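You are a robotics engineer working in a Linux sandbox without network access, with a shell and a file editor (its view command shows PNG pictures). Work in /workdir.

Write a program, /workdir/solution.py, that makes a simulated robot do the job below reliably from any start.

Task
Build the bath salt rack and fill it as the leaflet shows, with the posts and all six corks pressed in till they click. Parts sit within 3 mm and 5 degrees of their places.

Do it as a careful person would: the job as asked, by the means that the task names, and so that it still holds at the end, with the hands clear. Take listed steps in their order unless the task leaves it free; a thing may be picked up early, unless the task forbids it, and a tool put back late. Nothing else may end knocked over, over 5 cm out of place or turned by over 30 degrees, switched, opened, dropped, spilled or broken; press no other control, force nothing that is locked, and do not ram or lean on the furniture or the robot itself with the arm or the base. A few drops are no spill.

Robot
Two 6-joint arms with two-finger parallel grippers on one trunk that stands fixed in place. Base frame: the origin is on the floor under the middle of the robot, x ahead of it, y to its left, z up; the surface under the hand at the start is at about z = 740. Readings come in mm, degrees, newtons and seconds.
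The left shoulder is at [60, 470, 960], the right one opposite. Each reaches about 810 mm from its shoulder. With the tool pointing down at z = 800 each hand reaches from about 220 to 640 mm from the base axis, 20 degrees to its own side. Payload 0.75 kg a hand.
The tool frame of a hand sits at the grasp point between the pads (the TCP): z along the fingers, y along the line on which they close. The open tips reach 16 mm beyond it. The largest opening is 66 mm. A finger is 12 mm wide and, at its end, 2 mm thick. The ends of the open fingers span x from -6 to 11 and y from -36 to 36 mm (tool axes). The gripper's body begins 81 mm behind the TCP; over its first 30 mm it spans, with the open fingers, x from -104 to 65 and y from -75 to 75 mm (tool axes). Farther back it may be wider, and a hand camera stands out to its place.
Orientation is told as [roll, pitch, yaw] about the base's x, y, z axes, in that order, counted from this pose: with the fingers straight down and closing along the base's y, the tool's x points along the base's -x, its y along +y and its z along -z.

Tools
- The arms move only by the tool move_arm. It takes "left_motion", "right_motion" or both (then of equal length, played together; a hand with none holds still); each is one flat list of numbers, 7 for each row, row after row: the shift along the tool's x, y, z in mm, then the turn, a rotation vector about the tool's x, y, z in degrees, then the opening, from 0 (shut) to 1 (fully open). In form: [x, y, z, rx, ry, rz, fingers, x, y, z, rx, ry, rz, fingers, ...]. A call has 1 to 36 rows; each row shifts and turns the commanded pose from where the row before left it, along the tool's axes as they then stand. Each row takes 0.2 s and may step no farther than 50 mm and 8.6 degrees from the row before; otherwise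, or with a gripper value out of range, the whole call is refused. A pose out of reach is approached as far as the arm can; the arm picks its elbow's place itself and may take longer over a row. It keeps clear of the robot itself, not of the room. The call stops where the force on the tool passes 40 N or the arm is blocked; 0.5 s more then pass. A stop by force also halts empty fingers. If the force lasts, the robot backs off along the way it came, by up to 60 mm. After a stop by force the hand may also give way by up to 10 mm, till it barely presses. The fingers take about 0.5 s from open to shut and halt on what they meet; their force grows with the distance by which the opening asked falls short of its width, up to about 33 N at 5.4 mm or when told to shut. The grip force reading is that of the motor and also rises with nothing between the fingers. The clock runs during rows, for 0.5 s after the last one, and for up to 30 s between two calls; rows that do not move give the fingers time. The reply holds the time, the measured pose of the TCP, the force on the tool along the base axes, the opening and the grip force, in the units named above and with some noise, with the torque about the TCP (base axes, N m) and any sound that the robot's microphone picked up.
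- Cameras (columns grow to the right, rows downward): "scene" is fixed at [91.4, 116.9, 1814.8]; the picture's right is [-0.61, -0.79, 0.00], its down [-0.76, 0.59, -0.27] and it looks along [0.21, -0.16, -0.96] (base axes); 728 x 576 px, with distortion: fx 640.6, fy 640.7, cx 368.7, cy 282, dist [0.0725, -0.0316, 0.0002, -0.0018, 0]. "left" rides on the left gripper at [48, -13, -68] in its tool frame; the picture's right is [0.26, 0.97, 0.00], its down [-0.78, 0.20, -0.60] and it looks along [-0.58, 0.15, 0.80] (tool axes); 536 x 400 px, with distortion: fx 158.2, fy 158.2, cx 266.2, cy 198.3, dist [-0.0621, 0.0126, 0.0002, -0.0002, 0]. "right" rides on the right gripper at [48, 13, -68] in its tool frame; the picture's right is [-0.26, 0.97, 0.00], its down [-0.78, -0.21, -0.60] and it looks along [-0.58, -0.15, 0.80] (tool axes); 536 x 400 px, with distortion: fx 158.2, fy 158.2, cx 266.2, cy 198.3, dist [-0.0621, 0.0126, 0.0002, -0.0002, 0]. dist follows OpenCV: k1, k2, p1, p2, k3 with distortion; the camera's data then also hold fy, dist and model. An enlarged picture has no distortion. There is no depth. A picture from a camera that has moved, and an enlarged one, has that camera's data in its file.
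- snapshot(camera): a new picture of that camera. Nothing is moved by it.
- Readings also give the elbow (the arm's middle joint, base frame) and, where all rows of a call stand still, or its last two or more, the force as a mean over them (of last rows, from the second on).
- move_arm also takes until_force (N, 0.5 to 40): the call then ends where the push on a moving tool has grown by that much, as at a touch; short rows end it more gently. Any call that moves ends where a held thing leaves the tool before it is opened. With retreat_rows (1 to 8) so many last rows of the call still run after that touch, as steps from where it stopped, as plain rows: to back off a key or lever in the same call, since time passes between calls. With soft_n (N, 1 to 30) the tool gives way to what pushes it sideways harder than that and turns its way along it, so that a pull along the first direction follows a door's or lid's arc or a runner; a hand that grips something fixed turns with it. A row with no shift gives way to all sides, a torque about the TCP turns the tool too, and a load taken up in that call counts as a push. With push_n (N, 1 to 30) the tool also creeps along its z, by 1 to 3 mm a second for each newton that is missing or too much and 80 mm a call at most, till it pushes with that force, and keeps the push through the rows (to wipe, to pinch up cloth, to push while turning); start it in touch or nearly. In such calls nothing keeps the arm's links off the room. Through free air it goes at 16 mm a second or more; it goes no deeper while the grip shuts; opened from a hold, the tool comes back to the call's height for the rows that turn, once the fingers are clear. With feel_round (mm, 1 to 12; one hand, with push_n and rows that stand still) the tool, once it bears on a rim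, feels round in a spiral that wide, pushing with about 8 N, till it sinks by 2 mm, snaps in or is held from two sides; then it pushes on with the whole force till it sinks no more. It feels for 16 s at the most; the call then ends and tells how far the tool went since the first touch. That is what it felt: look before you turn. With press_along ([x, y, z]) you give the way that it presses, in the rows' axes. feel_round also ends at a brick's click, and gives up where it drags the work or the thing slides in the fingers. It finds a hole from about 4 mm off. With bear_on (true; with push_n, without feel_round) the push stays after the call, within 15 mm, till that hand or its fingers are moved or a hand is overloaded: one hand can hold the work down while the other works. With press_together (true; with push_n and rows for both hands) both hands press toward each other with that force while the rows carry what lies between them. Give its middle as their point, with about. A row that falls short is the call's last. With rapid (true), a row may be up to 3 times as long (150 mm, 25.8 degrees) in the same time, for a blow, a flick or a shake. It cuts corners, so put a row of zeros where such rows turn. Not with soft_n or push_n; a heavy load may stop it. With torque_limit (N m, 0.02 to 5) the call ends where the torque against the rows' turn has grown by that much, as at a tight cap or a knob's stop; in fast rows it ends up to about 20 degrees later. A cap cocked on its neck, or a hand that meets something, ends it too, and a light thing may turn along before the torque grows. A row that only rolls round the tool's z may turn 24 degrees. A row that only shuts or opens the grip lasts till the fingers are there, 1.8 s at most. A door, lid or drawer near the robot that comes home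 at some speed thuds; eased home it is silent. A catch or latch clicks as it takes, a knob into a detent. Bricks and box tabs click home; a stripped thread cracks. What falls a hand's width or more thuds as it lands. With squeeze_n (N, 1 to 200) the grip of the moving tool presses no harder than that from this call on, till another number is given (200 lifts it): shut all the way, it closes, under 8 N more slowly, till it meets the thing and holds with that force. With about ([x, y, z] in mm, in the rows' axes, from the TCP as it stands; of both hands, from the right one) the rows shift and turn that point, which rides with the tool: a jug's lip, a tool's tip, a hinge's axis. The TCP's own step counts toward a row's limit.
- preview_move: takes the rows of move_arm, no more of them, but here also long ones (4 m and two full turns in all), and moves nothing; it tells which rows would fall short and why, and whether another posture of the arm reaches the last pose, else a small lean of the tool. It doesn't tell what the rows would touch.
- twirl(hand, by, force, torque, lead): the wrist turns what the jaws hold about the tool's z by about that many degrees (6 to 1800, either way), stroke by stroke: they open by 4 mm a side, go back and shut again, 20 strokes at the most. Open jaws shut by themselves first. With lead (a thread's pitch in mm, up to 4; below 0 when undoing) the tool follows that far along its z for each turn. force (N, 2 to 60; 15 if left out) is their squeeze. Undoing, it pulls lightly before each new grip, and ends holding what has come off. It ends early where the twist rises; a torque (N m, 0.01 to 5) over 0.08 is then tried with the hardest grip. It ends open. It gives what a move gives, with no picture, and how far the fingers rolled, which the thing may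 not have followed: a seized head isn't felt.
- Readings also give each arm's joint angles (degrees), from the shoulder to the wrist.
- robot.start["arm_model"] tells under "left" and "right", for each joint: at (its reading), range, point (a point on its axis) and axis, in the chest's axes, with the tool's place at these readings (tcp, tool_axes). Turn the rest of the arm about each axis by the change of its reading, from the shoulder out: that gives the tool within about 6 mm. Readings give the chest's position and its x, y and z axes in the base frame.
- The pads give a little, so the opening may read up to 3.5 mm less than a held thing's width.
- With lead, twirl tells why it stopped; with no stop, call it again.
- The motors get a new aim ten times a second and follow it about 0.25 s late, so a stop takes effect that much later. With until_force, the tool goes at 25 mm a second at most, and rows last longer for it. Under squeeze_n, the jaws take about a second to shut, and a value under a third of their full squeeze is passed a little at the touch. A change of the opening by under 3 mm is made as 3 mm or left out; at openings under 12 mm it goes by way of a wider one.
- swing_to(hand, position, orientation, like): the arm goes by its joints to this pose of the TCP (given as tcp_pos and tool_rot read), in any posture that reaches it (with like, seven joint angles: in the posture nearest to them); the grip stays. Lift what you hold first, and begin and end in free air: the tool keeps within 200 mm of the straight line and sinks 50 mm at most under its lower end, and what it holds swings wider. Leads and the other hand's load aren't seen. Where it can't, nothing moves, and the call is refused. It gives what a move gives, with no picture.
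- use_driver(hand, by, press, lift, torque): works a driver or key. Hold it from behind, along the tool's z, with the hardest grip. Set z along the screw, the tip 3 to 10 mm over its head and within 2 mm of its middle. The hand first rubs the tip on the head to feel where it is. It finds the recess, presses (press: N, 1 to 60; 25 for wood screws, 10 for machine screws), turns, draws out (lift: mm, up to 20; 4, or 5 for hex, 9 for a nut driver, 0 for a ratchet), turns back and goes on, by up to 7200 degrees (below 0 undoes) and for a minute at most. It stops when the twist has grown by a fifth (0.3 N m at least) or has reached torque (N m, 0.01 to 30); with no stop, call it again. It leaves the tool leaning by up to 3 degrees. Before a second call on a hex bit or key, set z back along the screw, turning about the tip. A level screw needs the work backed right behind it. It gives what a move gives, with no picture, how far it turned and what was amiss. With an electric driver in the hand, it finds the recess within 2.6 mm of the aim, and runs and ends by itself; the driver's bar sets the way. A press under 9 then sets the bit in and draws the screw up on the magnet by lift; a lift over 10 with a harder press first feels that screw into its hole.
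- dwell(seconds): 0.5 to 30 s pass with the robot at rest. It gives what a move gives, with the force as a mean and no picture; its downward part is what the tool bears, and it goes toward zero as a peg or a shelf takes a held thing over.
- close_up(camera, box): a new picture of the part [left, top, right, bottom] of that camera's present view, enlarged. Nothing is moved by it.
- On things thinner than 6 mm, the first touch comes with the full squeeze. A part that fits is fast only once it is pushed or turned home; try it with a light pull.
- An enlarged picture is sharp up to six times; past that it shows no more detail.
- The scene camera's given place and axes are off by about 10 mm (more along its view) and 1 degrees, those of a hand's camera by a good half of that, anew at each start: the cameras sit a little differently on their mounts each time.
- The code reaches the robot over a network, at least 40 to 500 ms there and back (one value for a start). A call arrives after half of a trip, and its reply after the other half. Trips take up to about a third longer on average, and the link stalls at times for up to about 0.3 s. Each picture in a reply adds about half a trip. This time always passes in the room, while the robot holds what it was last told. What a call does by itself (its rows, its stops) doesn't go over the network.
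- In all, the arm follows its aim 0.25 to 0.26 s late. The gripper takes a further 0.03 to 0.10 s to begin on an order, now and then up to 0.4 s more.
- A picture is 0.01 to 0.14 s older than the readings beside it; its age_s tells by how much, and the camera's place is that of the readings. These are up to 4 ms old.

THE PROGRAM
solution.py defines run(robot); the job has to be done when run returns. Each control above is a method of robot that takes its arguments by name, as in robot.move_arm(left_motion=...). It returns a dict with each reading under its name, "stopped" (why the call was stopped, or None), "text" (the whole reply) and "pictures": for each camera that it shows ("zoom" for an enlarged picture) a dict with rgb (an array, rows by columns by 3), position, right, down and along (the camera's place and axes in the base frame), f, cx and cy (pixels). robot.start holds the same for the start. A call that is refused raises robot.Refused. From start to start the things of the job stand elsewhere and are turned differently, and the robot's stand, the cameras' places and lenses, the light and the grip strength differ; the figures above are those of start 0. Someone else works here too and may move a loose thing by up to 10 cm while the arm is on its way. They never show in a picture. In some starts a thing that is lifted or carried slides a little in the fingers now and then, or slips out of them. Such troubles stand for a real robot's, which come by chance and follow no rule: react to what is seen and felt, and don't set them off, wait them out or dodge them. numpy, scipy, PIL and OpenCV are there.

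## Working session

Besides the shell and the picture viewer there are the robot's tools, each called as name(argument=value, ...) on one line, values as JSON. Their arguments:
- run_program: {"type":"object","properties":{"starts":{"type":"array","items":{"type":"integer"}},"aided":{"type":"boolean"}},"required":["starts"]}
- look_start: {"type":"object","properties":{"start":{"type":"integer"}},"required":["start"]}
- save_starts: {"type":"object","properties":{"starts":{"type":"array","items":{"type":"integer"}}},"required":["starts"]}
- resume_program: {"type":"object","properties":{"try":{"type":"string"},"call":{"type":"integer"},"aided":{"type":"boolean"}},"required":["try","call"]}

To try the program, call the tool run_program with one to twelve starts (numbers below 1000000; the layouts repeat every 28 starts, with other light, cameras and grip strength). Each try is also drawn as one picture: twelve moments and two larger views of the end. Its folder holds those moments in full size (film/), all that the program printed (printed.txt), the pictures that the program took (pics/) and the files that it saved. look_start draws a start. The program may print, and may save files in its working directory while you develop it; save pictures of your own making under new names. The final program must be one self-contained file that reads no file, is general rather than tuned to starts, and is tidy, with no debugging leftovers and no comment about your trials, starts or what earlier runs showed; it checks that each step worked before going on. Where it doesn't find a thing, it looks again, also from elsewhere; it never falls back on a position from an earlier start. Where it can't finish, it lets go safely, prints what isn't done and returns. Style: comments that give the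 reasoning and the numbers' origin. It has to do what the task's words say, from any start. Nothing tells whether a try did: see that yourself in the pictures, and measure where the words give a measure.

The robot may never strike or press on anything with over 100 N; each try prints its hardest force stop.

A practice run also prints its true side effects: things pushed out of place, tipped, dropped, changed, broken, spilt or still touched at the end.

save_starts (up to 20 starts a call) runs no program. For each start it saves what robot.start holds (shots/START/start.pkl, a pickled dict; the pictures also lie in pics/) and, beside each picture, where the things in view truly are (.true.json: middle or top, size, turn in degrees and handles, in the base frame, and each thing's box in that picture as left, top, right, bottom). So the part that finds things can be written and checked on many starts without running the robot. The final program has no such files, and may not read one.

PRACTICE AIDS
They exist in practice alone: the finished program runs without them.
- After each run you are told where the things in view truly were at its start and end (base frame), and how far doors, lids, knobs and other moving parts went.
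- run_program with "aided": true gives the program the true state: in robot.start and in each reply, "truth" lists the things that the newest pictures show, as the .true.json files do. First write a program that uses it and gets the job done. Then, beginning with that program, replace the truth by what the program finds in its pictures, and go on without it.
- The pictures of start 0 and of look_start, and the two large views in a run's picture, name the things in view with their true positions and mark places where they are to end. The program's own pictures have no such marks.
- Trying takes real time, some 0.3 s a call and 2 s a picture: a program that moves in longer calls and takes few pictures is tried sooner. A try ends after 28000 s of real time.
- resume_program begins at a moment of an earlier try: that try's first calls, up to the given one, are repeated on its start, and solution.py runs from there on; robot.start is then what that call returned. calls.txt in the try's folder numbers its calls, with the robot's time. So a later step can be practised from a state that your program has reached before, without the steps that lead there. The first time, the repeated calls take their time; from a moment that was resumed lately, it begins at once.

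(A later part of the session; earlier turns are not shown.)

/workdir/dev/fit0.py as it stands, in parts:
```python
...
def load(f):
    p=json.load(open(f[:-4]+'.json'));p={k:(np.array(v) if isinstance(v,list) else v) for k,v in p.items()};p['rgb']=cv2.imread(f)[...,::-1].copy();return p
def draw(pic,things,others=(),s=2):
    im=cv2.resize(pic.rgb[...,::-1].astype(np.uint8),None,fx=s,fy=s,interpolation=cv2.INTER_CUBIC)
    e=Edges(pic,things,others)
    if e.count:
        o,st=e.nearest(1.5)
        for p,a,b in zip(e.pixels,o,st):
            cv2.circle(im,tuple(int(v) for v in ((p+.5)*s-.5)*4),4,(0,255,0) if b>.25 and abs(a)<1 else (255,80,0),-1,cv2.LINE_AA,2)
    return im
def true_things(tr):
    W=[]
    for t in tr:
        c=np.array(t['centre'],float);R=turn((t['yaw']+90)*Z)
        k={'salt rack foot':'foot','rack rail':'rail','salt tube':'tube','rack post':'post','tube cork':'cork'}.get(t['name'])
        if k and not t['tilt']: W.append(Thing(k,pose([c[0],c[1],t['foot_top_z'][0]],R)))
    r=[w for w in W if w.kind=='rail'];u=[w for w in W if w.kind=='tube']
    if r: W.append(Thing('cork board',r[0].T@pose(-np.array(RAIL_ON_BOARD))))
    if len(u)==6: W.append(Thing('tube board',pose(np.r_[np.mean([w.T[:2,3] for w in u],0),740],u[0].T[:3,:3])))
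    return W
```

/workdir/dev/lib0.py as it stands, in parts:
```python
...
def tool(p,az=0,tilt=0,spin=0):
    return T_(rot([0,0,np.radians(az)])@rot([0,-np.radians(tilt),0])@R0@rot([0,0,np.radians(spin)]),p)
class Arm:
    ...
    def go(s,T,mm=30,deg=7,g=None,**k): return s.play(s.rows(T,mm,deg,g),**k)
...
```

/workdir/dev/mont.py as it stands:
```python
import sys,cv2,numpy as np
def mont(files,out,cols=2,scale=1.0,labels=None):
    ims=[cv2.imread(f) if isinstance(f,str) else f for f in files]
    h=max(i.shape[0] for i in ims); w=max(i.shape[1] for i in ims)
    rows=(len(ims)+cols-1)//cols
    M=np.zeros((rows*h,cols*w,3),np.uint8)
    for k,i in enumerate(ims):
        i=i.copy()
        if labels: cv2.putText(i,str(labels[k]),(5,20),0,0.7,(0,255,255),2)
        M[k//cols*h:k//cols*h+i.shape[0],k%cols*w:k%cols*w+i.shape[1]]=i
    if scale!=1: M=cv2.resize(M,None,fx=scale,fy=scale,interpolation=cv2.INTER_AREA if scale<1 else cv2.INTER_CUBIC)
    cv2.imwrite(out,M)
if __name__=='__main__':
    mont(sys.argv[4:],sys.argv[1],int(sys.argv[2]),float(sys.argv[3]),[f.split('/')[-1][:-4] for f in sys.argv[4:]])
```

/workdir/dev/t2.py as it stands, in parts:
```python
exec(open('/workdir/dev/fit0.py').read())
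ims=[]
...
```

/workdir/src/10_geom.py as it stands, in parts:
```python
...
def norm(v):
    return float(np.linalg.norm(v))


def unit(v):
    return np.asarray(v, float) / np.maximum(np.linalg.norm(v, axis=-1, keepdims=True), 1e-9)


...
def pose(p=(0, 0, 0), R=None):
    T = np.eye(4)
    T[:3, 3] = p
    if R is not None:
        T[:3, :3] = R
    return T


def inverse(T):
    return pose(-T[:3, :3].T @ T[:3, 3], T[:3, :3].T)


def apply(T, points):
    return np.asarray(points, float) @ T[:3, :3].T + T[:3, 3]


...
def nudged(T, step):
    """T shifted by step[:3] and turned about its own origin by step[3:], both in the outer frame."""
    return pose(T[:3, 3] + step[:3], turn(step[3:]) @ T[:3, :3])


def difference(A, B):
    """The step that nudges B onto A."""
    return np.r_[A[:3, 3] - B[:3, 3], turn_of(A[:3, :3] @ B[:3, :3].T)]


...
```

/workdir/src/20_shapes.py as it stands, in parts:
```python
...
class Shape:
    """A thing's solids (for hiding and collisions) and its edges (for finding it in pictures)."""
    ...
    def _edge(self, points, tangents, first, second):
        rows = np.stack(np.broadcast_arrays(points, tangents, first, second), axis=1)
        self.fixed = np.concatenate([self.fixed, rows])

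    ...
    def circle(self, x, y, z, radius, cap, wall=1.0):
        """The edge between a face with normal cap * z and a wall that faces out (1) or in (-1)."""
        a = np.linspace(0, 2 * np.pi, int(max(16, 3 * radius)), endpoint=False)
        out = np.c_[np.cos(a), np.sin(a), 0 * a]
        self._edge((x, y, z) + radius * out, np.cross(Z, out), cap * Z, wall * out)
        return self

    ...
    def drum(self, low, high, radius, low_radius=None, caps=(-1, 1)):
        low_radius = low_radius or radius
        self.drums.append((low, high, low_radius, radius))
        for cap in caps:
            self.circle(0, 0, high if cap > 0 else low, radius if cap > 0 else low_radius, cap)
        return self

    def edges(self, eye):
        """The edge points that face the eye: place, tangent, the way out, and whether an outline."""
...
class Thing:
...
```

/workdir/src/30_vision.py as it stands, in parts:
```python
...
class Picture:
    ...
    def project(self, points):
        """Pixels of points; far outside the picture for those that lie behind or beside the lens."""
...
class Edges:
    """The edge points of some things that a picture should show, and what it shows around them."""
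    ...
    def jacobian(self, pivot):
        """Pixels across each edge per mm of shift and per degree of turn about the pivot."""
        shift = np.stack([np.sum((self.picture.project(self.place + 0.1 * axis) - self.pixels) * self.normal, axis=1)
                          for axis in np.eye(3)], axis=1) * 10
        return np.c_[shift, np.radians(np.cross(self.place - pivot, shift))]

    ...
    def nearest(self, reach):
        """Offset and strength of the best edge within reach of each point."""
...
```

View /workdir/dev/m0.png

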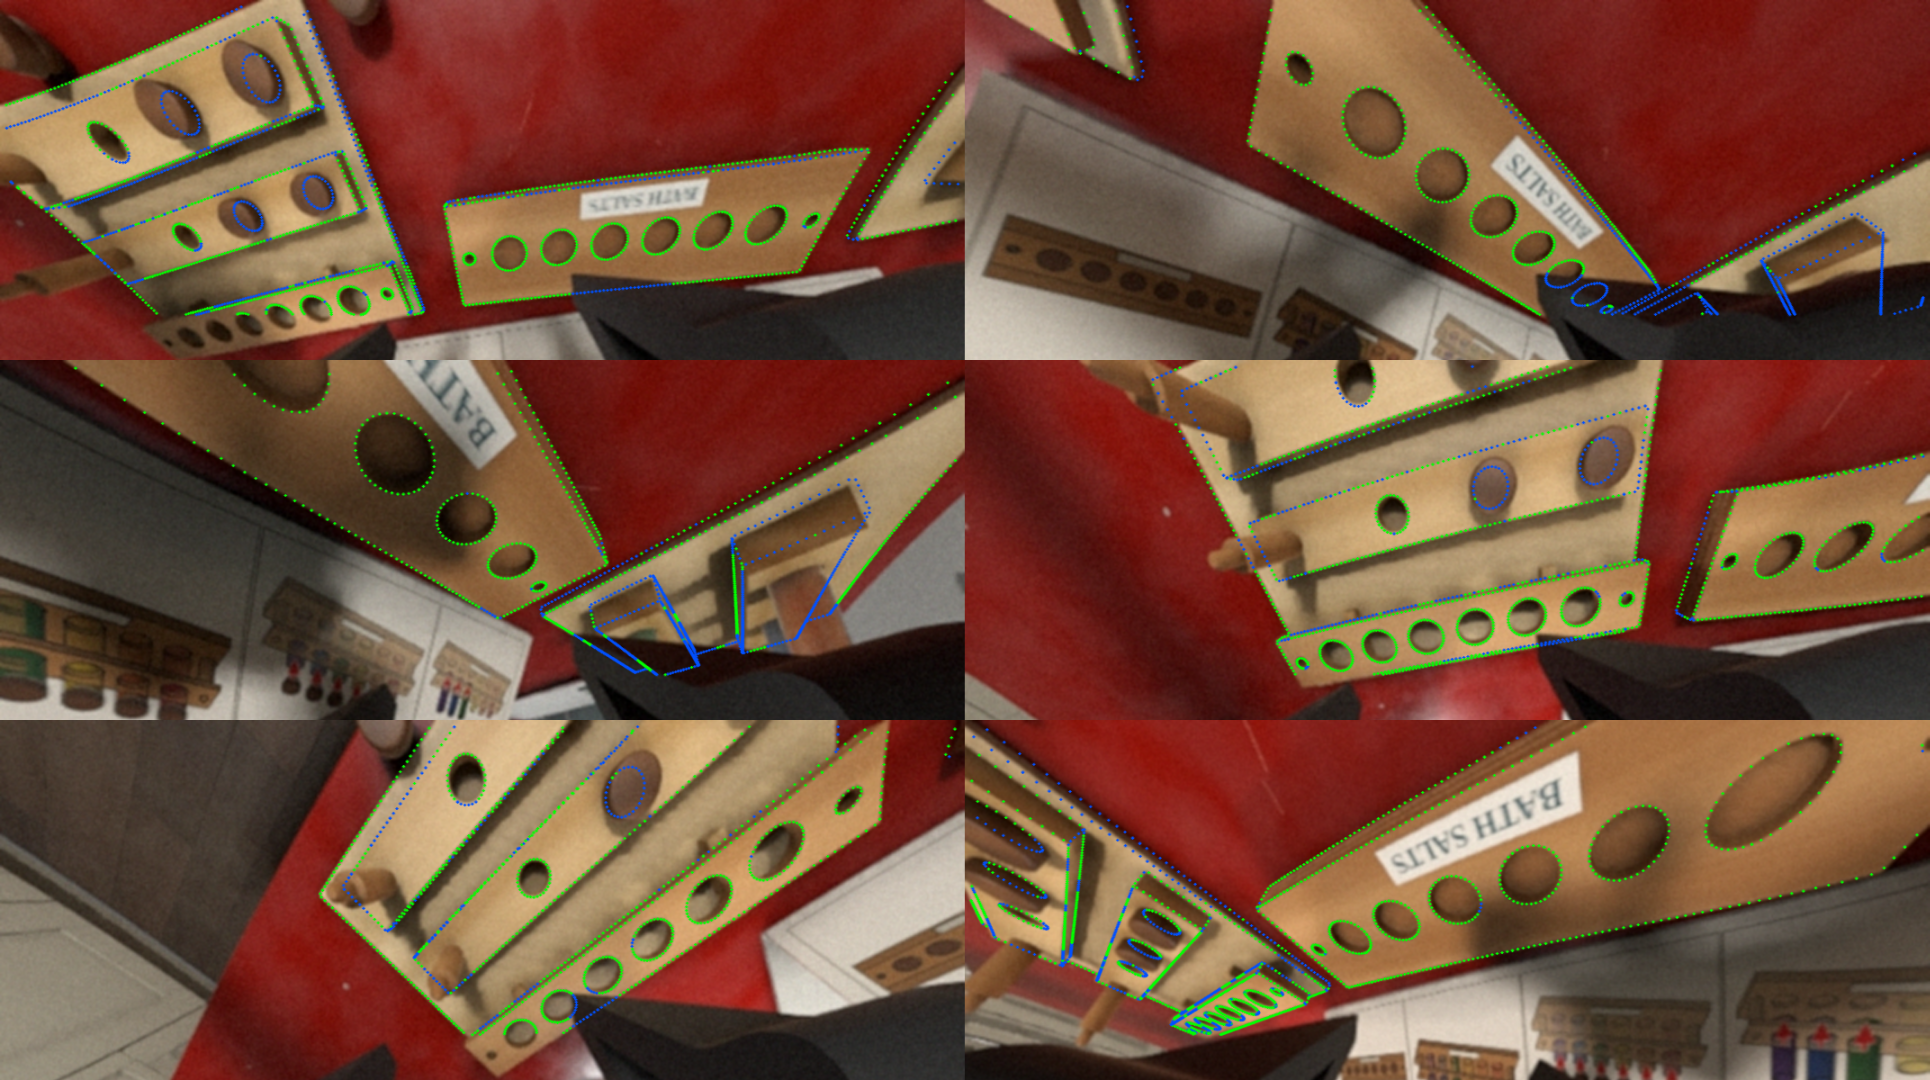

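```bash
cd /workdir; cat > exp/e3.py <<'E'
def run(robot):
    L,R=Arm(robot,'left'),Arm(robot,'right')
    tr=robot.start['truth']
    foot=np.array([t for t in tr if t['name']=='salt rack foot'][0]['centre'])
    tb=np.mean([t['centre'] for t in tr if t['name']=='salt tube'],0)
    rail=np.array([t for t in tr if t['name']=='rack rail'][0]['centre'])
    log=[]
    def shot(a,box=None,tag=''):
        r=robot.snapshot(camera=a.side) if box is None else robot.close_up(camera=a.side,box=box)
        log.append(dict(side=a.side,T=a.T.copy(),cmd=a.cmd.copy(),r={k:v for k,v in a.r.items() if k!='pictures'},pic=r['pictures'][a.side if box is None else 'zoom'],tag=tag))
    for dx,dy,z,az,tilt in [(-40,0,990,0,-10),(-90,0,930,0,10),(-20,110,930,-70,10),(-20,-90,930,60,10),(-60,60,900,-35,25)]:
        L.go(tool([tb[0]+dx,tb[1]+dy,z],az,tilt));shot(L,[130,0,400,200],'tb');shot(L,None,'tb')
    for g in (1,.7,.4,0):
        L.go(tool([tb[0]-60,tb[1],1000],0,-10),g=g);L.go(L.cmd);L.go(L.cmd);shot(L,None,'f');shot(L,[180,120,360,255],'f')
    L.go(tool([300,450,1000]))
    for dx,dy,z,az,tilt in [(-70,0,960,0,-10),(-120,-60,880,0,10),(-90,-140,880,70,10),(-90,60,880,-60,10),(-150,-100,850,30,20),(-40,250,900,20,10)]:
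        R.go(tool([rail[0]+dx,rail[1]+dy,z],az,tilt));shot(R,[130,0,400,200],'cb');shot(R,None,'cb')
    for g in (1,.7,.4,0):
        R.go(tool([rail[0]-40,rail[1]+200,950],20,-10),g=g);R.go(R.cmd);R.go(R.cmd);shot(R,None,'f');shot(R,[180,120,360,255],'f')
    pickle.dump(log,open('log.pkl','wb'))
E
cat dev/lib0.py exp/e3.py > solution.py
```

```text
(no output)
```

run_program(starts=[11,24], aided=true)

```text
start 11: the program ran to its end; ended at 75 s after 74 calls; force stops 0; side effects: none; picture: runs/007_start11/film.png
truly, at the start (base frame, mm): salt rack foot middle [537.0, -9.0, 750.0], turned -81.0 degrees; rack rail middle [587.0, -305.0, 764.0], turned -90.0 degrees; salt tube middle [565.0, 285.0, 802.0], turned -90.0 degrees; salt tube middle [475.0, 205.0, 802.0], turned -90.0 degrees; salt tube middle [475.0, 365.0, 802.0], turned -90.0 degrees; salt tube middle [565.0, 205.0, 802.0], turned -90.0 degrees; salt tube middle [475.0, 285.0, 802.0], turned -90.0 degrees; salt tube middle [565.0, 365.0, 802.0], turned -90.0 degrees; rack post middle [450.0, -395.0, 792.0], turned -90.0 degrees; rack post middle [510.0, -395.0, 792.0], turned -90.0 degrees; tube cork middle [444.0, -137.0, 752.0], turned 104.0 degrees; tube cork middle [404.0, -265.0, 752.0], turned -81.0 degrees; tube cork middle [450.0, -325.0, 762.0], turned -90.0 degrees; tube cork middle [510.0, -205.0, 762.0], turned -90.0 degrees; tube cork middle [510.0, -265.0, 762.0], turned -90.0 degrees; tube cork middle [510.0, -325.0, 762.0], turned -90.0 degrees
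truly, at the end (base frame, mm): salt rack foot middle [537.0, -9.0, 750.0], turned -81.0 degrees; rack rail middle [587.0, -305.0, 764.0], turned -90.0 degrees; salt tube middle [565.0, 285.0, 802.0], turned -90.0 degrees; salt tube middle [475.0, 205.0, 802.0], turned -90.0 degrees; salt tube middle [475.0, 365.0, 802.0], turned -90.0 degrees; salt tube middle [565.0, 205.0, 802.0], turned -90.0 degrees; salt tube middle [475.0, 285.0, 802.0], turned -90.0 degrees; salt tube middle [565.0, 365.0, 802.0], turned -90.0 degrees; rack post middle [450.0, -395.0, 792.0], turned -90.0 degrees; rack post middle [510.0, -395.0, 792.0], turned -90.0 degrees; tube cork middle [444.0, -137.0, 752.0], turned 104.0 degrees; tube cork middle [404.0, -265.0, 752.0], turned -81.0 degrees; tube cork middle [510.0, -205.0, 762.0], turned -90.0 degrees; tube cork middle [510.0, -265.0, 762.0], turned -90.0 degrees; tube cork middle [510.0, -325.0, 762.0], turned -90.0 degrees; leaflet middle [732.0, -10.0, 873.0], turned -90.0 degrees

start 24: the program ran to its end; ended at 59 s after 74 calls; force stops 0; side effects: none; picture: runs/007_start24/film.png
truly, at the start (base frame, mm): salt rack foot middle [540.0, -60.0, 750.0], turned -90.0 degrees; rack rail middle [587.0, -355.0, 764.0], turned -90.0 degrees; salt tube middle [565.0, 218.0, 802.0], turned -90.0 degrees; salt tube middle [475.0, 138.0, 802.0], turned -90.0 degrees; salt tube middle [475.0, 298.0, 802.0], turned -90.0 degrees; salt tube middle [565.0, 138.0, 802.0], turned -90.0 degrees; salt tube middle [475.0, 218.0, 802.0], turned -90.0 degrees; salt tube middle [565.0, 298.0, 802.0], turned -90.0 degrees; rack post middle [450.0, -445.0, 792.0], turned -90.0 degrees; rack post middle [510.0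, -445.0, 792.0], turned -90.0 degrees; tube cork middle [480.0, -253.0, 762.0], turned -120.0 degrees; tube cork middle [406.0, -315.0, 752.0], turned 88.0 degrees; tube cork middle [450.0, -375.0, 762.0], turned -90.0 degrees; tube cork middle [409.0, -197.0, 752.0], turned 146.0 degrees; tube cork middle [510.0, -315.0, 762.0], turned -90.0 degrees; tube cork middle [510.0, -375.0, 762.0], turned -90.0 degrees
truly, at the end (base frame, mm): salt rack foot middle [540.0, -60.0, 750.0], turned -90.0 degrees; rack rail middle [587.0, -355.0, 764.0], turned -90.0 degrees; salt tube middle [565.0, 218.0, 802.0], turned -90.0 degrees; salt tube middle [475.0, 138.0, 802.0], turned -90.0 degrees; salt tube middle [475.0, 298.0, 802.0], turned -90.0 degrees; salt tube middle [565.0, 138.0, 802.0], turned -90.0 degrees; salt tube middle [475.0, 218.0, 802.0], turned -90.0 degrees; salt tube middle [565.0, 298.0, 802.0], turned -90.0 degrees; rack post middle [450.0, -445.0, 792.0], turned -90.0 degrees; rack post middle [510.0, -445.0, 792.0], turned -90.0 degrees; tube cork middle [480.0, -253.0, 762.0], turned -120.0 degrees; tube cork middle [406.0, -315.0, 752.0], turned 88.0 degrees; tube cork middle [450.0, -375.0, 762.0], turned -90.0 degrees; tube cork middle [409.0, -197.0, 752.0], turned 146.0 degrees; tube cork middle [510.0, -315.0, 762.0], turned -90.0 degrees; tube cork middle [510.0, -375.0, 762.0], turned -90.0 degrees
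```

```bash
cd /workdir; cat > dev/t3.py <<'E'
exec(open('/workdir/dev/fit0.py').read())
import re
D=dict(fw=76,fl=262,fh=19,hr=12.8,pr=4.5,rw=42,rh=10,rhr=12.8,rpr=4.5,py=120,
 cw=200,cl=266,cx=0,cp=7,cs=20,csw=36,csl=235,csy=5.5,chr=10,chy=100,rx=67,
 tw=200,tl=262,tp=7,ts=27,tsw=46,tsl=224,tx=0,ty=0,tr=12,ttop=117,cr=13,ctop=34,pR=8,phi=78,pg=4)
names=list(D)
FIX=['fl','tr','cr']
def shapes(D):
    S={}
    def bar(w,h,r,p):
        s=Shape().box(0,0,0,(w,D['fl'],h))
        for y in TUBE_Y: s.circle(0,y,h,r,1,-1)
        for y in (1,-1): s.circle(0,y*D['py'],h,p,1,-1)
        return s
    S['foot']=bar(D['fw'],D['fh'],D['hr'],D['pr'])
    r=bar(D['rw'],D['rh'],D['rhr'],D['rpr']); r.fixed[:,0]+=[D['rx'],0,19]; r.boxes=[(m+[D['rx'],0,19],h) for m,h in r.boxes]; S['rail']=r
    s=Shape().box(D['cx'],0,0,(D['cw'],D['cl'],D['cp']))
    for x in(-70,-10):
        s.box(x,D['csy'],D['cp'],(D['csw'],D['csl'],D['cs']-D['cp']))
        for y in (0,60,120): s.circle(x,D['chy']-y,D['cs'],D['chr'],1,-1)
    S['cork board']=s
    s=Shape().box(D['tx'],D['ty'],0,(D['tw'],D['tl'],D['tp']))
    for x in(-45,45): s.box(x,0,D['tp'],(D['tsw'],D['tsl'],D['ts']-D['tp']))
    S['tube board']=s
    S['tube']=Shape().drum(30,D['ttop'],D['tr'],caps=(1,))
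    S['cork']=Shape().drum(20,D['ctop'],D['cr'])
    S['post']=Shape().drum(20,D['phi'],D['pR']).drum(D['phi'],90,D['pg'],caps=())
    return S
def group(kind,tr,S):
    W=true_things(tr)
    B=[w for w in W if w.kind==kind][0];T=B.T.copy()
    if kind=='cork board': T=[w for w in W if w.kind=='rail'][0].T@pose([-67,0,-19])
    out=[(kind,np.eye(4))]
    if kind=='tube board': out+=[('tube',pose([x,y,0])) for x,y in TUBE_HOLES]
    if kind=='cork board':
        out+=[('rail',np.eye(4))]+[('post',pose([x,y,0])) for x,y in POST_HOLES]
        for w in W:
            if w.kind=='cork' and w.T[2,3]>748:
                p=apply(inverse(T),w.T[:3,3])
                for x,y in CORK_HOLES:
                    if norm(p[:2]-[x,y])<4: out.append(('cork',pose([x,y,0])))
    return T,out
def mk(T,out,S):
    r=[]
    for k,M in out:
        t=Thing(k,T@M);t.shape=S[k];r.append(t)
    return r
V=[]
tru=lambda st:[t for c in ('scene',) for t in json.load(open(f'shots/{st}/pics/000_{c}.true.json'))['things']]
for st in (11,24):
    for l in pickle.load(open(f'runs/007_start{st}/log.pkl','rb')):
        if l['tag'] in('tb','cb'):
            pic=Picture(l['pic'])
            pic.blind[int(pic.centre[1]-pic.focal[0]*.3):]=1
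            V.append([pic,st,'tube board' if l['tag']=='tb' else 'cork board',l['T'][:3,3]])
for f,st,k in [('004_start23/pics/007',23,'foot'),('004_start23/pics/008',23,'cork board'),('004_start23/pics/009',23,'tube board'),('006_start4/pics/023',4,'foot'),('006_start4/pics/024',4,'cork board')]:
    V.append([Picture(load(f'runs/{f}_zoom.png')),st,k,None])
for l in pickle.load(open(f'runs/005_start0/log.pkl','rb'))[:10:2]:
    pic=Picture(l['pic']);pic.blind[150:]=1;V.append([pic,0,'foot',l['T'][:3,3]])
S=shapes(D);G=[]
for pic,st,k,piv in V:
    T,out=group(k,tru(st),S)
    best=None
    for rep in range(4):
        th=mk(T,out,S)
        f=Fit([pic],th,[],T[:3,3] if piv is None else piv,np.diag([15,15,10,1,1,1.] if piv is None else [6,6,6,2.5,2.5,2.5]))
        if best is None or f.match>best[0]: best=(f.match,f.move@T)
    G.append([pic,best[1],out]);print(k,'%.2f'%best[0],end='; ')
for it in range(8):
    n=len(names);H=np.eye(n)*.5;g=np.zeros(n);S=shapes(D);ms=[]
    for nm in FIX: H[names.index(nm),names.index(nm)]=1e6
    Sd=[shapes({**D,nm:D[nm]+.001}) for nm in names]
    for v in G:
        pic,T,out=v;th=mk(T,out,S)
        f=Fit([pic],th,[],T[:3,3],np.diag([6,6,6,2.5,2.5,2.5]),search=False);v[1]=T=f.move@T;ms.append(f.match)
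        if f.match<.45: continue
        e=Edges(pic,th,[]);reach=6 if it<4 else 2.5;o,s=e.nearest(reach)
        def pts(th): return np.concatenate([apply(t.T,t.shape.edges(apply(inverse(t.T),pic.eye))[0]) for t in th])
        P=pts(th)
        from scipy.spatial import cKDTree
        idx=cKDTree(P).query(e.place)[1];J=np.zeros((e.count,n))
        for j in range(n):
            Q=pts(mk(T,out,Sd[j]))
            if len(Q)==len(P): J[:,j]=np.sum((pic.project(Q[idx])-e.pixels)*e.normal,1)/.001
        J[np.abs(J)>50]=0
        w=e.weight*s/(1+(o/(.4*reach))**2)**2;Jp=e.jacobian(T[:3,3])
        A=Jp.T@(Jp*w[:,None])+np.eye(6)*1e-2;B=Jp.T@(J*w[:,None])
        H+=J.T@(J*w[:,None])-B.T@np.linalg.solve(A,B);g+=J.T@(w*o)-B.T@np.linalg.solve(A,Jp.T@(w*o))
    d=np.linalg.solve(H,g)
    for nm,x in zip(names,d): D[nm]+=1.3*x
print();print({k:round(float(v),2) for k,v in D.items()},np.round(ms,2))
S=shapes(D)
mont([draw(G[i][0],mk(G[i][1],G[i][2],S),s=1.5)[:600,:800] for i in (2,4,18,46,48,45)],'dev/m0.png',3,.8)
E
python3 dev/t3.py
```

```text
tube board 0.61; tube board 0.62; tube board 0.60; tube board 0.66; tube board 0.55; tube board 0.71; tube board 0.66; tube board 0.69; tube board 0.56; tube board 0.54; cork board 0.81; cork board 0.80; cork board 0.76; cork board 0.86; cork board 0.73; cork board 0.67; cork board 0.79; cork board 0.85; cork board 0.72; cork board 0.70; cork board 0.69; cork board 0.75; tube board 0.63; tube board 0.63; tube board 0.55; tube board 0.64; tube board 0.53; tube board 0.70; tube board 0.71; tube board 0.70; tube board 0.58; tube board 0.55; cork board 0.72; cork board 0.78; cork board 0.78; cork board 0.72; cork board 0.65; cork board 0.60; cork board 0.67; cork board 0.81; cork board 0.57; cork board 0.69; cork board 0.63; cork board 0.75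; foot 0.85; cork board 0.76; tube board 0.55; foot 0.91; cork board 0.63; foot 0.82; foot 0.82; foot 0.99; foot 0.99; foot 0.94; 
{'fw': 76.23, 'fl': 262.0, 'fh': 17.27, 'hr': 12.67, 'pr': 4.31, 'rw': 42.06, 'rh': 8.35, 'rhr': 12.77, 'rpr': 4.57, 'py': 120.0, 'cw': 199.71, 'cl': 265.81, 'cx': -0.18, 'cp': 4.8, 'cs': 19.13, 'csw': 36.05, 'csl': 234.09, 'csy': 4.99, 'chr': 9.55, 'chy': 100.0, 'rx': 66.89, 'tw': 200.05, 'tl': 261.79, 'tp': 0.25, 'ts': 26.33, 'tsw': 43.97, 'tsl': 219.79, 'tx': -0.4, 'ty': -0.17, 'tr': 12.0, 'ttop': 110.37, 'cr': 12.99, 'ctop': 31.31, 'pR': 7.97, 'phi': 74.22, 'pg': 3.99} [0.79 0.64 0.92 0.91 0.9  0.84 0.88 0.85 0.9  0.87 0.83 0.79 0.91 0.92 0.72 0.71 0.91 0.88 0.87 0.76 0.78 0.82 0.77 0.72 0.92 0.91 0.87 0.82 0.91 0.84 0.89 0.85 0.76 0.8  0.85 0.78 0.67 0.71 0.77
 0.88 0.72 0.73 0.79 0.83 1.   0.87 0.89 0.16 0.84 0.83 0.84 1.   0.99 0.98]
```

View /workdir/dev/m0.png

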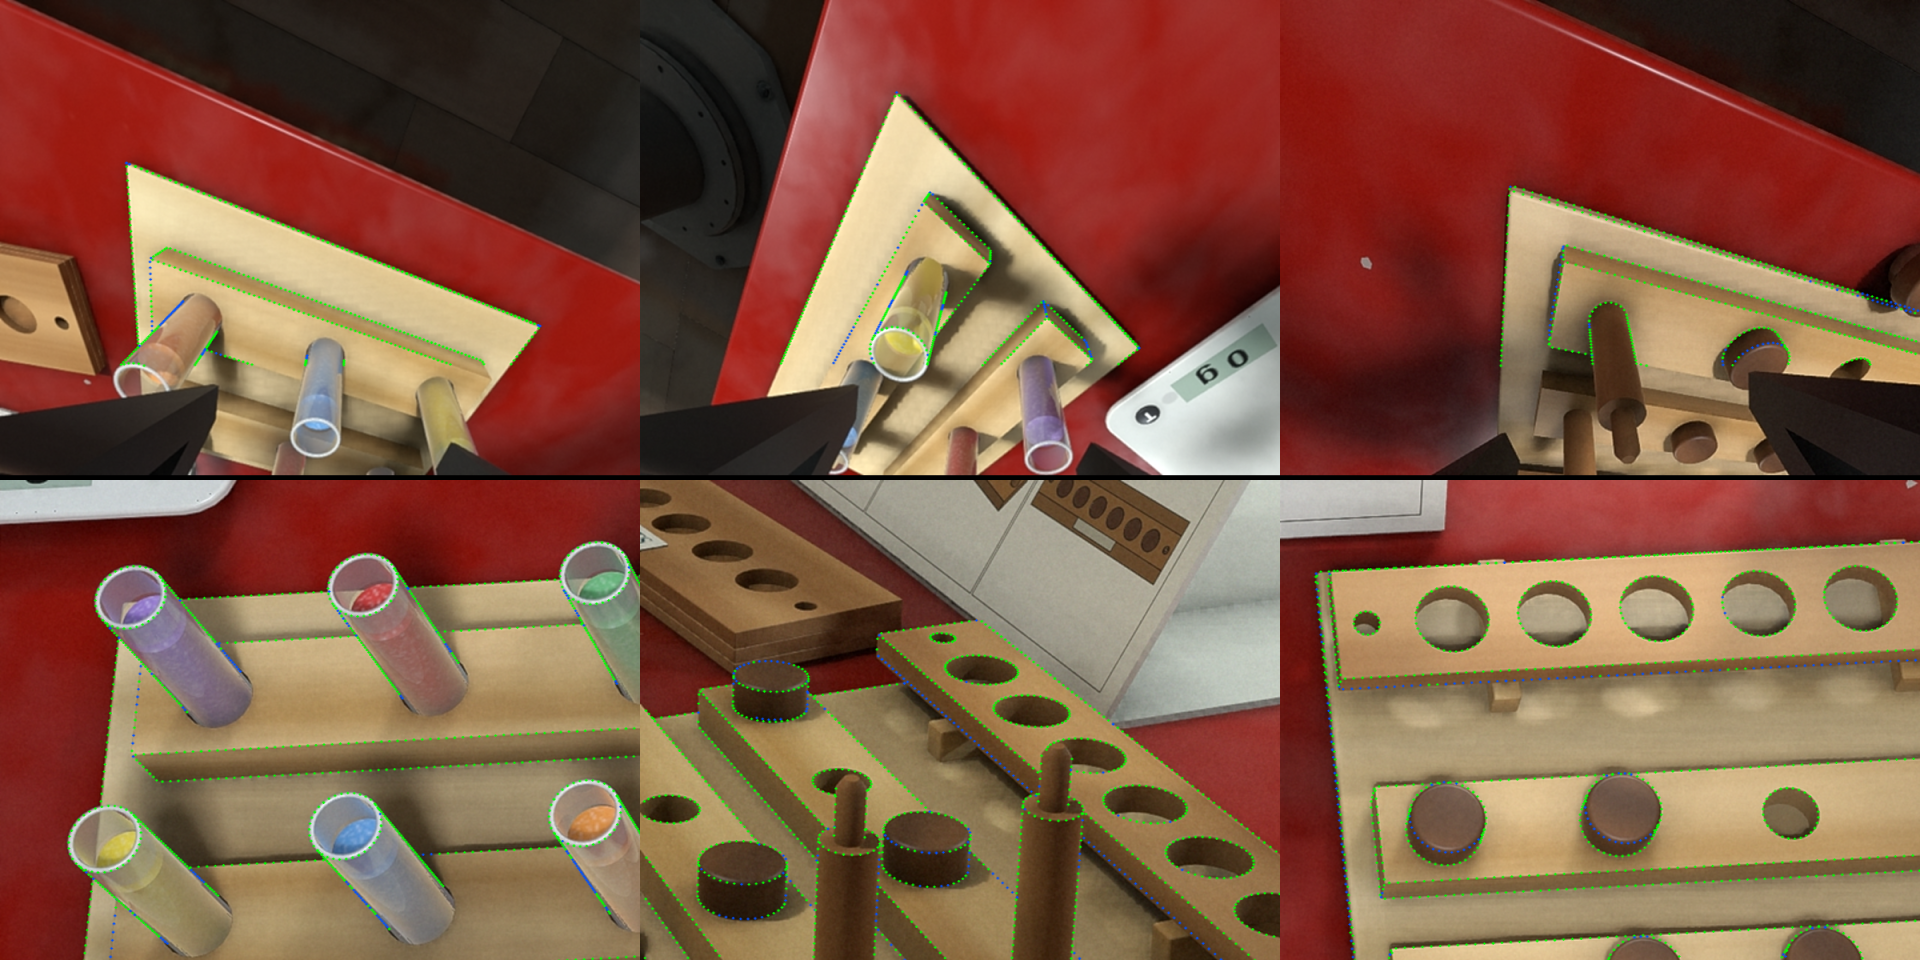

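```bash
cd /workdir; python3 - <<'E'
exec(open('/workdir/dev/fit0.py').read())
ims=[]
log=[l for l in pickle.load(open('runs/007_start11/log.pkl','rb')) if l['tag']=='f']
for i in (8,12,14,9,13,15):
    l=log[i];print(l['side'],l['r'][l['side']+'_gripper_width'],l['pic']['f'],l['pic']['cx'],l['pic']['cy'])
    ims.append((255*(l['pic']['rgb'][...,::-1]/255.)**.55).astype(np.uint8))
mont(ims,'dev/m0.png',3,1.2)
E
```

```text
right 65.9 158.2 266.2 198.3
right 25.9 158.2 266.2 198.3
right 0.0 158.2 266.2 198.3
right 65.9 448.6 256.3 230.1
right 25.9 448.6 256.3 230.1
right 0.0 448.6 256.3 230.1
```

View /workdir/dev/m0.png

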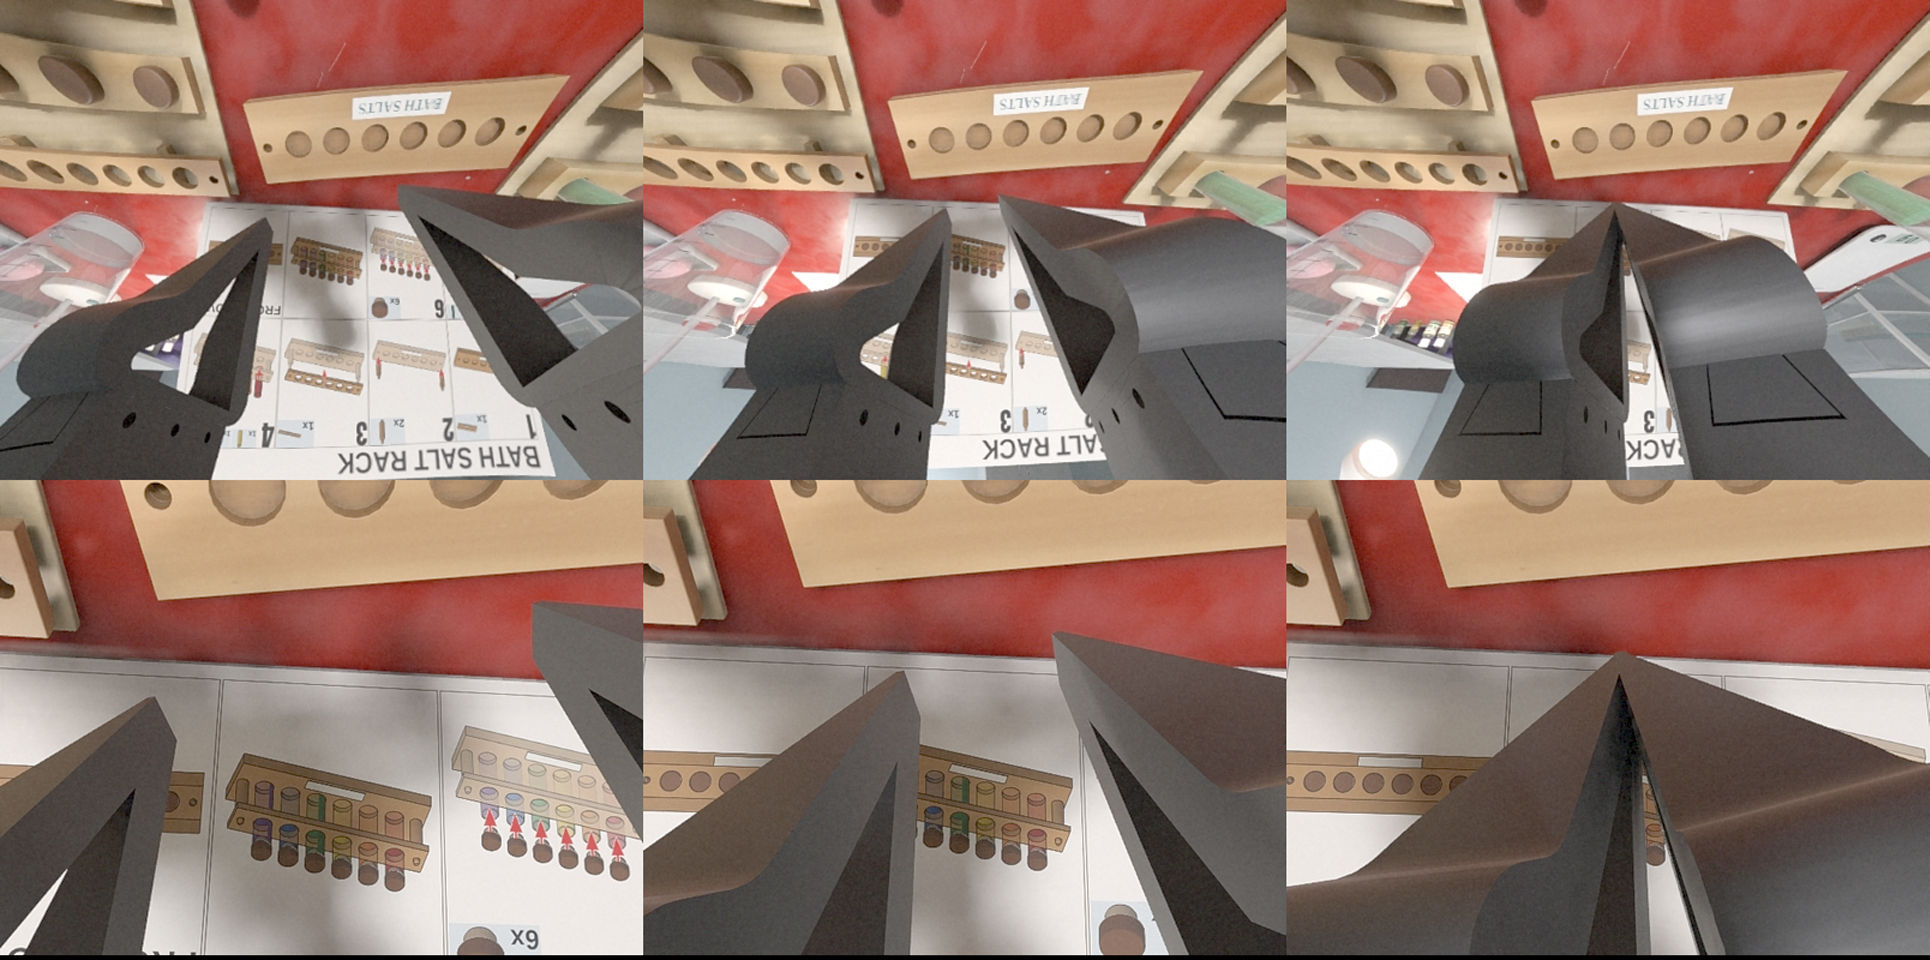

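```bash
cd /workdir; python3 - <<'E'
exec(open('/workdir/dev/fit0.py').read())
log=[l for l in pickle.load(open('runs/007_start11/log.pkl','rb')) if l['tag']=='f']
M=pose([47.5,12.5,-67.4],np.c_[[-.256,.967,0],np.cross([-.577,-.153,.802],[-.256,.967,0]),[-.577,-.153,.802]])
P={}
for k,i in dict(o=8,m=12,c=14,O=9,M=13,C=15).items():
    P[k]=Picture(log[i]['pic']);P[k].T=M
W=dict(o=65.9,m=25.9,c=0);off=dict(o=0,m=643,c=1286)
pts=dict(
A=[('O',-1,156,697),('O',1,533,603),('M',-1,905,671),('M',1,1053,633),('C',1,1620,652)],
B=[('O',-1,176,741),('O',1,533,655),('M',-1,920,717),('M',1,1059,682)],
V=[('O',-1,135,789),('O',1,590,688),('M',-1,896,762),('M',1,1089,719)],
hole=[('o',-1,130,419),('m',-1,864,416),('m',1,1139,398),('c',-1,1586,414)],
winfar=[('o',-1,228,410),('o',1,524,386),('m',-1,934,407),('m',1,1082,395),('c',-1,1623,404)],
outer=[('M',-1,1,1)][:0]+[('m',-1,806,291),('c',-1,1505,283),('c',1,1743,235),('o',-1,108,304),('m',1,1210,220)],
inner=[('M',-1,763,888),('M',1,1222,793),('C',-1,1563,852),('C',1,1678,832)],
bulge=[('o',-1,17,380),('m',-1,746,358),('c',-1,1453,345),('c',1,1827,315)],
)
def tri(obs,sh,free=False):
    def res(x):
        r=[]
        for k,s,u,v in obs:
            uv=np.array([u-off[k.lower()],v-480*k.isupper()])/1.2
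            r+=list(P[k].project(np.array([x[0],s*(x[1]+W[k.lower()]/2)+(x[3] if free else sh),x[2]]))-uv)
        return r
    r=least_squares(res,[0,1,0,0.][:3+free]);return r.x,np.abs(r.fun).max()
for n,o in pts.items(): print(n,*tri(o,0,True))
E
```

```text
A [ 7.05  0.02 16.85  6.49] 1.3886574534714953
B [-2.28 -0.1  16.32  6.31] 2.243378106125874
V [ 1.05  1.87 -1.23  6.34] 1.7290781566484839
hole [ 12.1    7.07 -61.38   6.98] 2.1228940221858466
winfar [-16.84   6.61 -54.83   6.78] 0.8581567568704713
outer [ 25.63  21.14 -44.54   9.22] 8.984979730663667
inner [ 19.29   4.32 -39.5    7.02] 4.5925215601555465
bulge [ 23.93  24.49 -56.31   7.05] 9.240663491683506
```

```bash
cd /workdir; cat > dev/t4.py <<'E'
exec(open('/workdir/dev/fit0.py').read())
from scipy.spatial import cKDTree
D=dict(xa=7,xb=-2.3,zt=16.6,y0=0,fx=-22,fy=6,t=.8,nx=18.3,ny=19.5)
names=list(D)
def shape(D,w):
    s=Shape()
    for g in(1,-1):
        P=lambda x,y,z:(x,g*(w/2+y),z)
        A,B=P(D['xa'],D['y0'],D['zt']),P(D['xb'],D['y0'],D['zt'])
        for a,b,n in[(A,B,6),(B,P(D['fx'],D['fy'],-42),24),(P(D['xa'],D['t'],D['zt']),P(D['nx'],D['ny'],-35),24)]:
            a,b=np.array(a),np.array(b);s._edge(a+(np.arange(n)[:,None]+.5)/n*(b-a),unit(b-a),-Z+X,Z-X)
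    s.fixed[:,3]=s.fixed[:,2]
    s.fixed[:,2:]=np.array([1,0,-1.])
    return s
def nominal(side):
    g=1 if side=='right' else -1
    r=unit([-.256*g,.967,0]);a=unit([-.577,-.1527*g,.8023]);return pose([47.5,12.5*g,-67.4],np.c_[r,np.cross(a,r),a])
G=[]
for st in range(28):
    s=pickle.load(open(f'shots/{st}/start.pkl','rb'))
    for side in('left','right'): G.append([side,[(Picture(s['pictures'][side]),s[side+'_gripper_width'])]])
for st in (11,24):
    log=[l for l in pickle.load(open(f'runs/007_start{st}/log.pkl','rb')) if l['tag']=='f']
    for side in('left','right'):
        G.append([side,[(Picture(l['pic']),l['r'][side+'_gripper_width']) for l in log if l['side']==side and l['r'][side+'_gripper_width']>20]])
def th(D,w,T):
    t=Thing('foot',T);t.shape=shape(D,w);return [t]
sig=np.array([3.5,3.5,3.5,.4,.4,.4])
for g in G:
    for p,w in g[1]: p.T=nominal(g[0])
    best=None
    for rep in range(3):
        f=Fit([g[1][0][0]],th(D,g[1][0][1],np.eye(4)),[],nominal(g[0])[:3,3],np.diag(sig))
        if best is None or f.match>best[0]: best=(f.match,f.move)
    g+=[best[1],best[0]]
print(np.round([g[3] for g in G],2))
for it in range(15):
    n=len(names);H=np.eye(n)*.05;gv=np.zeros(n);keep=[];ms=[]
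    for g in G:
        piv=nominal(g[0])[:3,3];x=difference(g[2]@pose(piv),pose(piv));Js,Jps,os_,ws=[],[],[],[]
        for p,w in g[1]:
            t=th(D,w,g[2]);e=Edges(p,t,[]);reach=4 if it<6 else 2;o,s=e.nearest(reach)
            P=apply(g[2],t[0].shape.fixed[:,0]);idx=cKDTree(P).query(e.place)[1]
            Js.append(np.stack([np.sum((p.project(apply(g[2],shape({**D,nm:D[nm]+.001},w).fixed[idx,0]))-e.pixels)*e.normal,1)/.001 for nm in names],1))
            Jps.append(e.jacobian(apply(g[2],piv)));os_.append(o);ws.append(4*e.weight*s/(1+(o/(.4*reach))**2)**2)
        J,Jp,o,w=map(np.concatenate,(Js,Jps,os_,ws));ms.append(np.mean((abs(o)<.7)&(w>.2)))
        A=Jp.T@(Jp*w[:,None])+np.diag(sig**-2.);B=Jp.T@(J*w[:,None]);b=Jp.T@(w*o)-x/sig**2
        if ms[-1]>.5: H+=J.T@(J*w[:,None])-B.T@np.linalg.solve(A,B);gv+=J.T@(w*o)-B.T@np.linalg.solve(A,b)
        keep.append((A,B,b,x,piv))
    d=np.linalg.solve(H,gv)
    for nm,v in zip(names,d): D[nm]+=v
    for g,(A,B,b,x,piv) in zip(G,keep): g[2]=nudged(pose(piv),x+np.linalg.solve(A,b-B@d))@pose(-piv)
print({k:round(float(v),2) for k,v in D.items()},np.round(ms,2))
xs=np.array([k[3] for k,m in zip(keep,ms) if m>.5]);print(xs.mean(0),xs.std(0),np.abs(xs).max(0));print(np.array([k[3] for k in keep])[[22,23,48,49,56,57,58,59]])
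E
python3 dev/t4.py
```

```text
[0.75 0.7  0.72 0.74 0.74 0.77 0.75 0.8  0.83 0.8  0.69 0.81 0.71 0.69 0.75 0.77 0.75 0.72 0.75 0.75 0.74 0.76 0.72 0.76 0.73 0.8  0.81 0.84 0.76 0.8  0.77 0.79 0.77 0.78 0.79 0.74 0.8  0.8  0.73
 0.73 0.81 0.79 0.74 0.79 0.76 0.63 0.76 0.76 0.82 0.8  0.73 0.79 0.8  0.75 0.78 0.69 0.77 0.77 0.78 0.79]
{'xa': 8.64, 'xb': -1.18, 'zt': 17.05, 'y0': -0.02, 'fx': -22.51, 'fy': 5.95, 't': 2.13, 'nx': 19.16, 'ny': 24.64} [0.92 0.89 0.88 0.94 0.94 0.94 0.93 0.93 0.97 0.94 0.96 0.83 0.94 0.81 0.94 0.94 0.94 0.93 0.92 0.9  0.94 0.94 0.93 0.92 0.89 0.97 0.94 0.93 0.95 0.97 0.91 0.93 0.92 0.91 0.97 0.94 0.93 0.95 0.9
 0.89 0.95 0.94 0.96 0.89 0.94 0.67 0.87 0.94 0.95 0.92 0.95 0.96 0.91 0.9  0.94 0.88 0.89 0.92 0.89 0.88]
[-0.02  0.29 -0.02  0.05 -0.    0.02] [4.46 3.2  4.36 0.31 0.26 0.36] [10.83  8.75 12.06  0.74  0.71  1.2 ]
[[-2.45  3.62  0.13  0.34 -0.11  0.15]
 [-1.46  5.92 -0.4  -0.03  0.15 -0.19]
 [-3.71 -1.33  8.36 -0.22  0.07  0.3 ]
 [ 7.57 -1.5  -1.48  0.43  0.51 -0.85]
 [-2.49  3.87  0.75  0.29 -0.28  0.21]
 [-1.47  5.8   0.02 -0.08 -0.07 -0.31]
 [-3.68 -1.33  8.81 -0.38 -0.07  0.31]
 [ 7.52 -1.44 -0.95  0.46  0.37 -0.85]]
```

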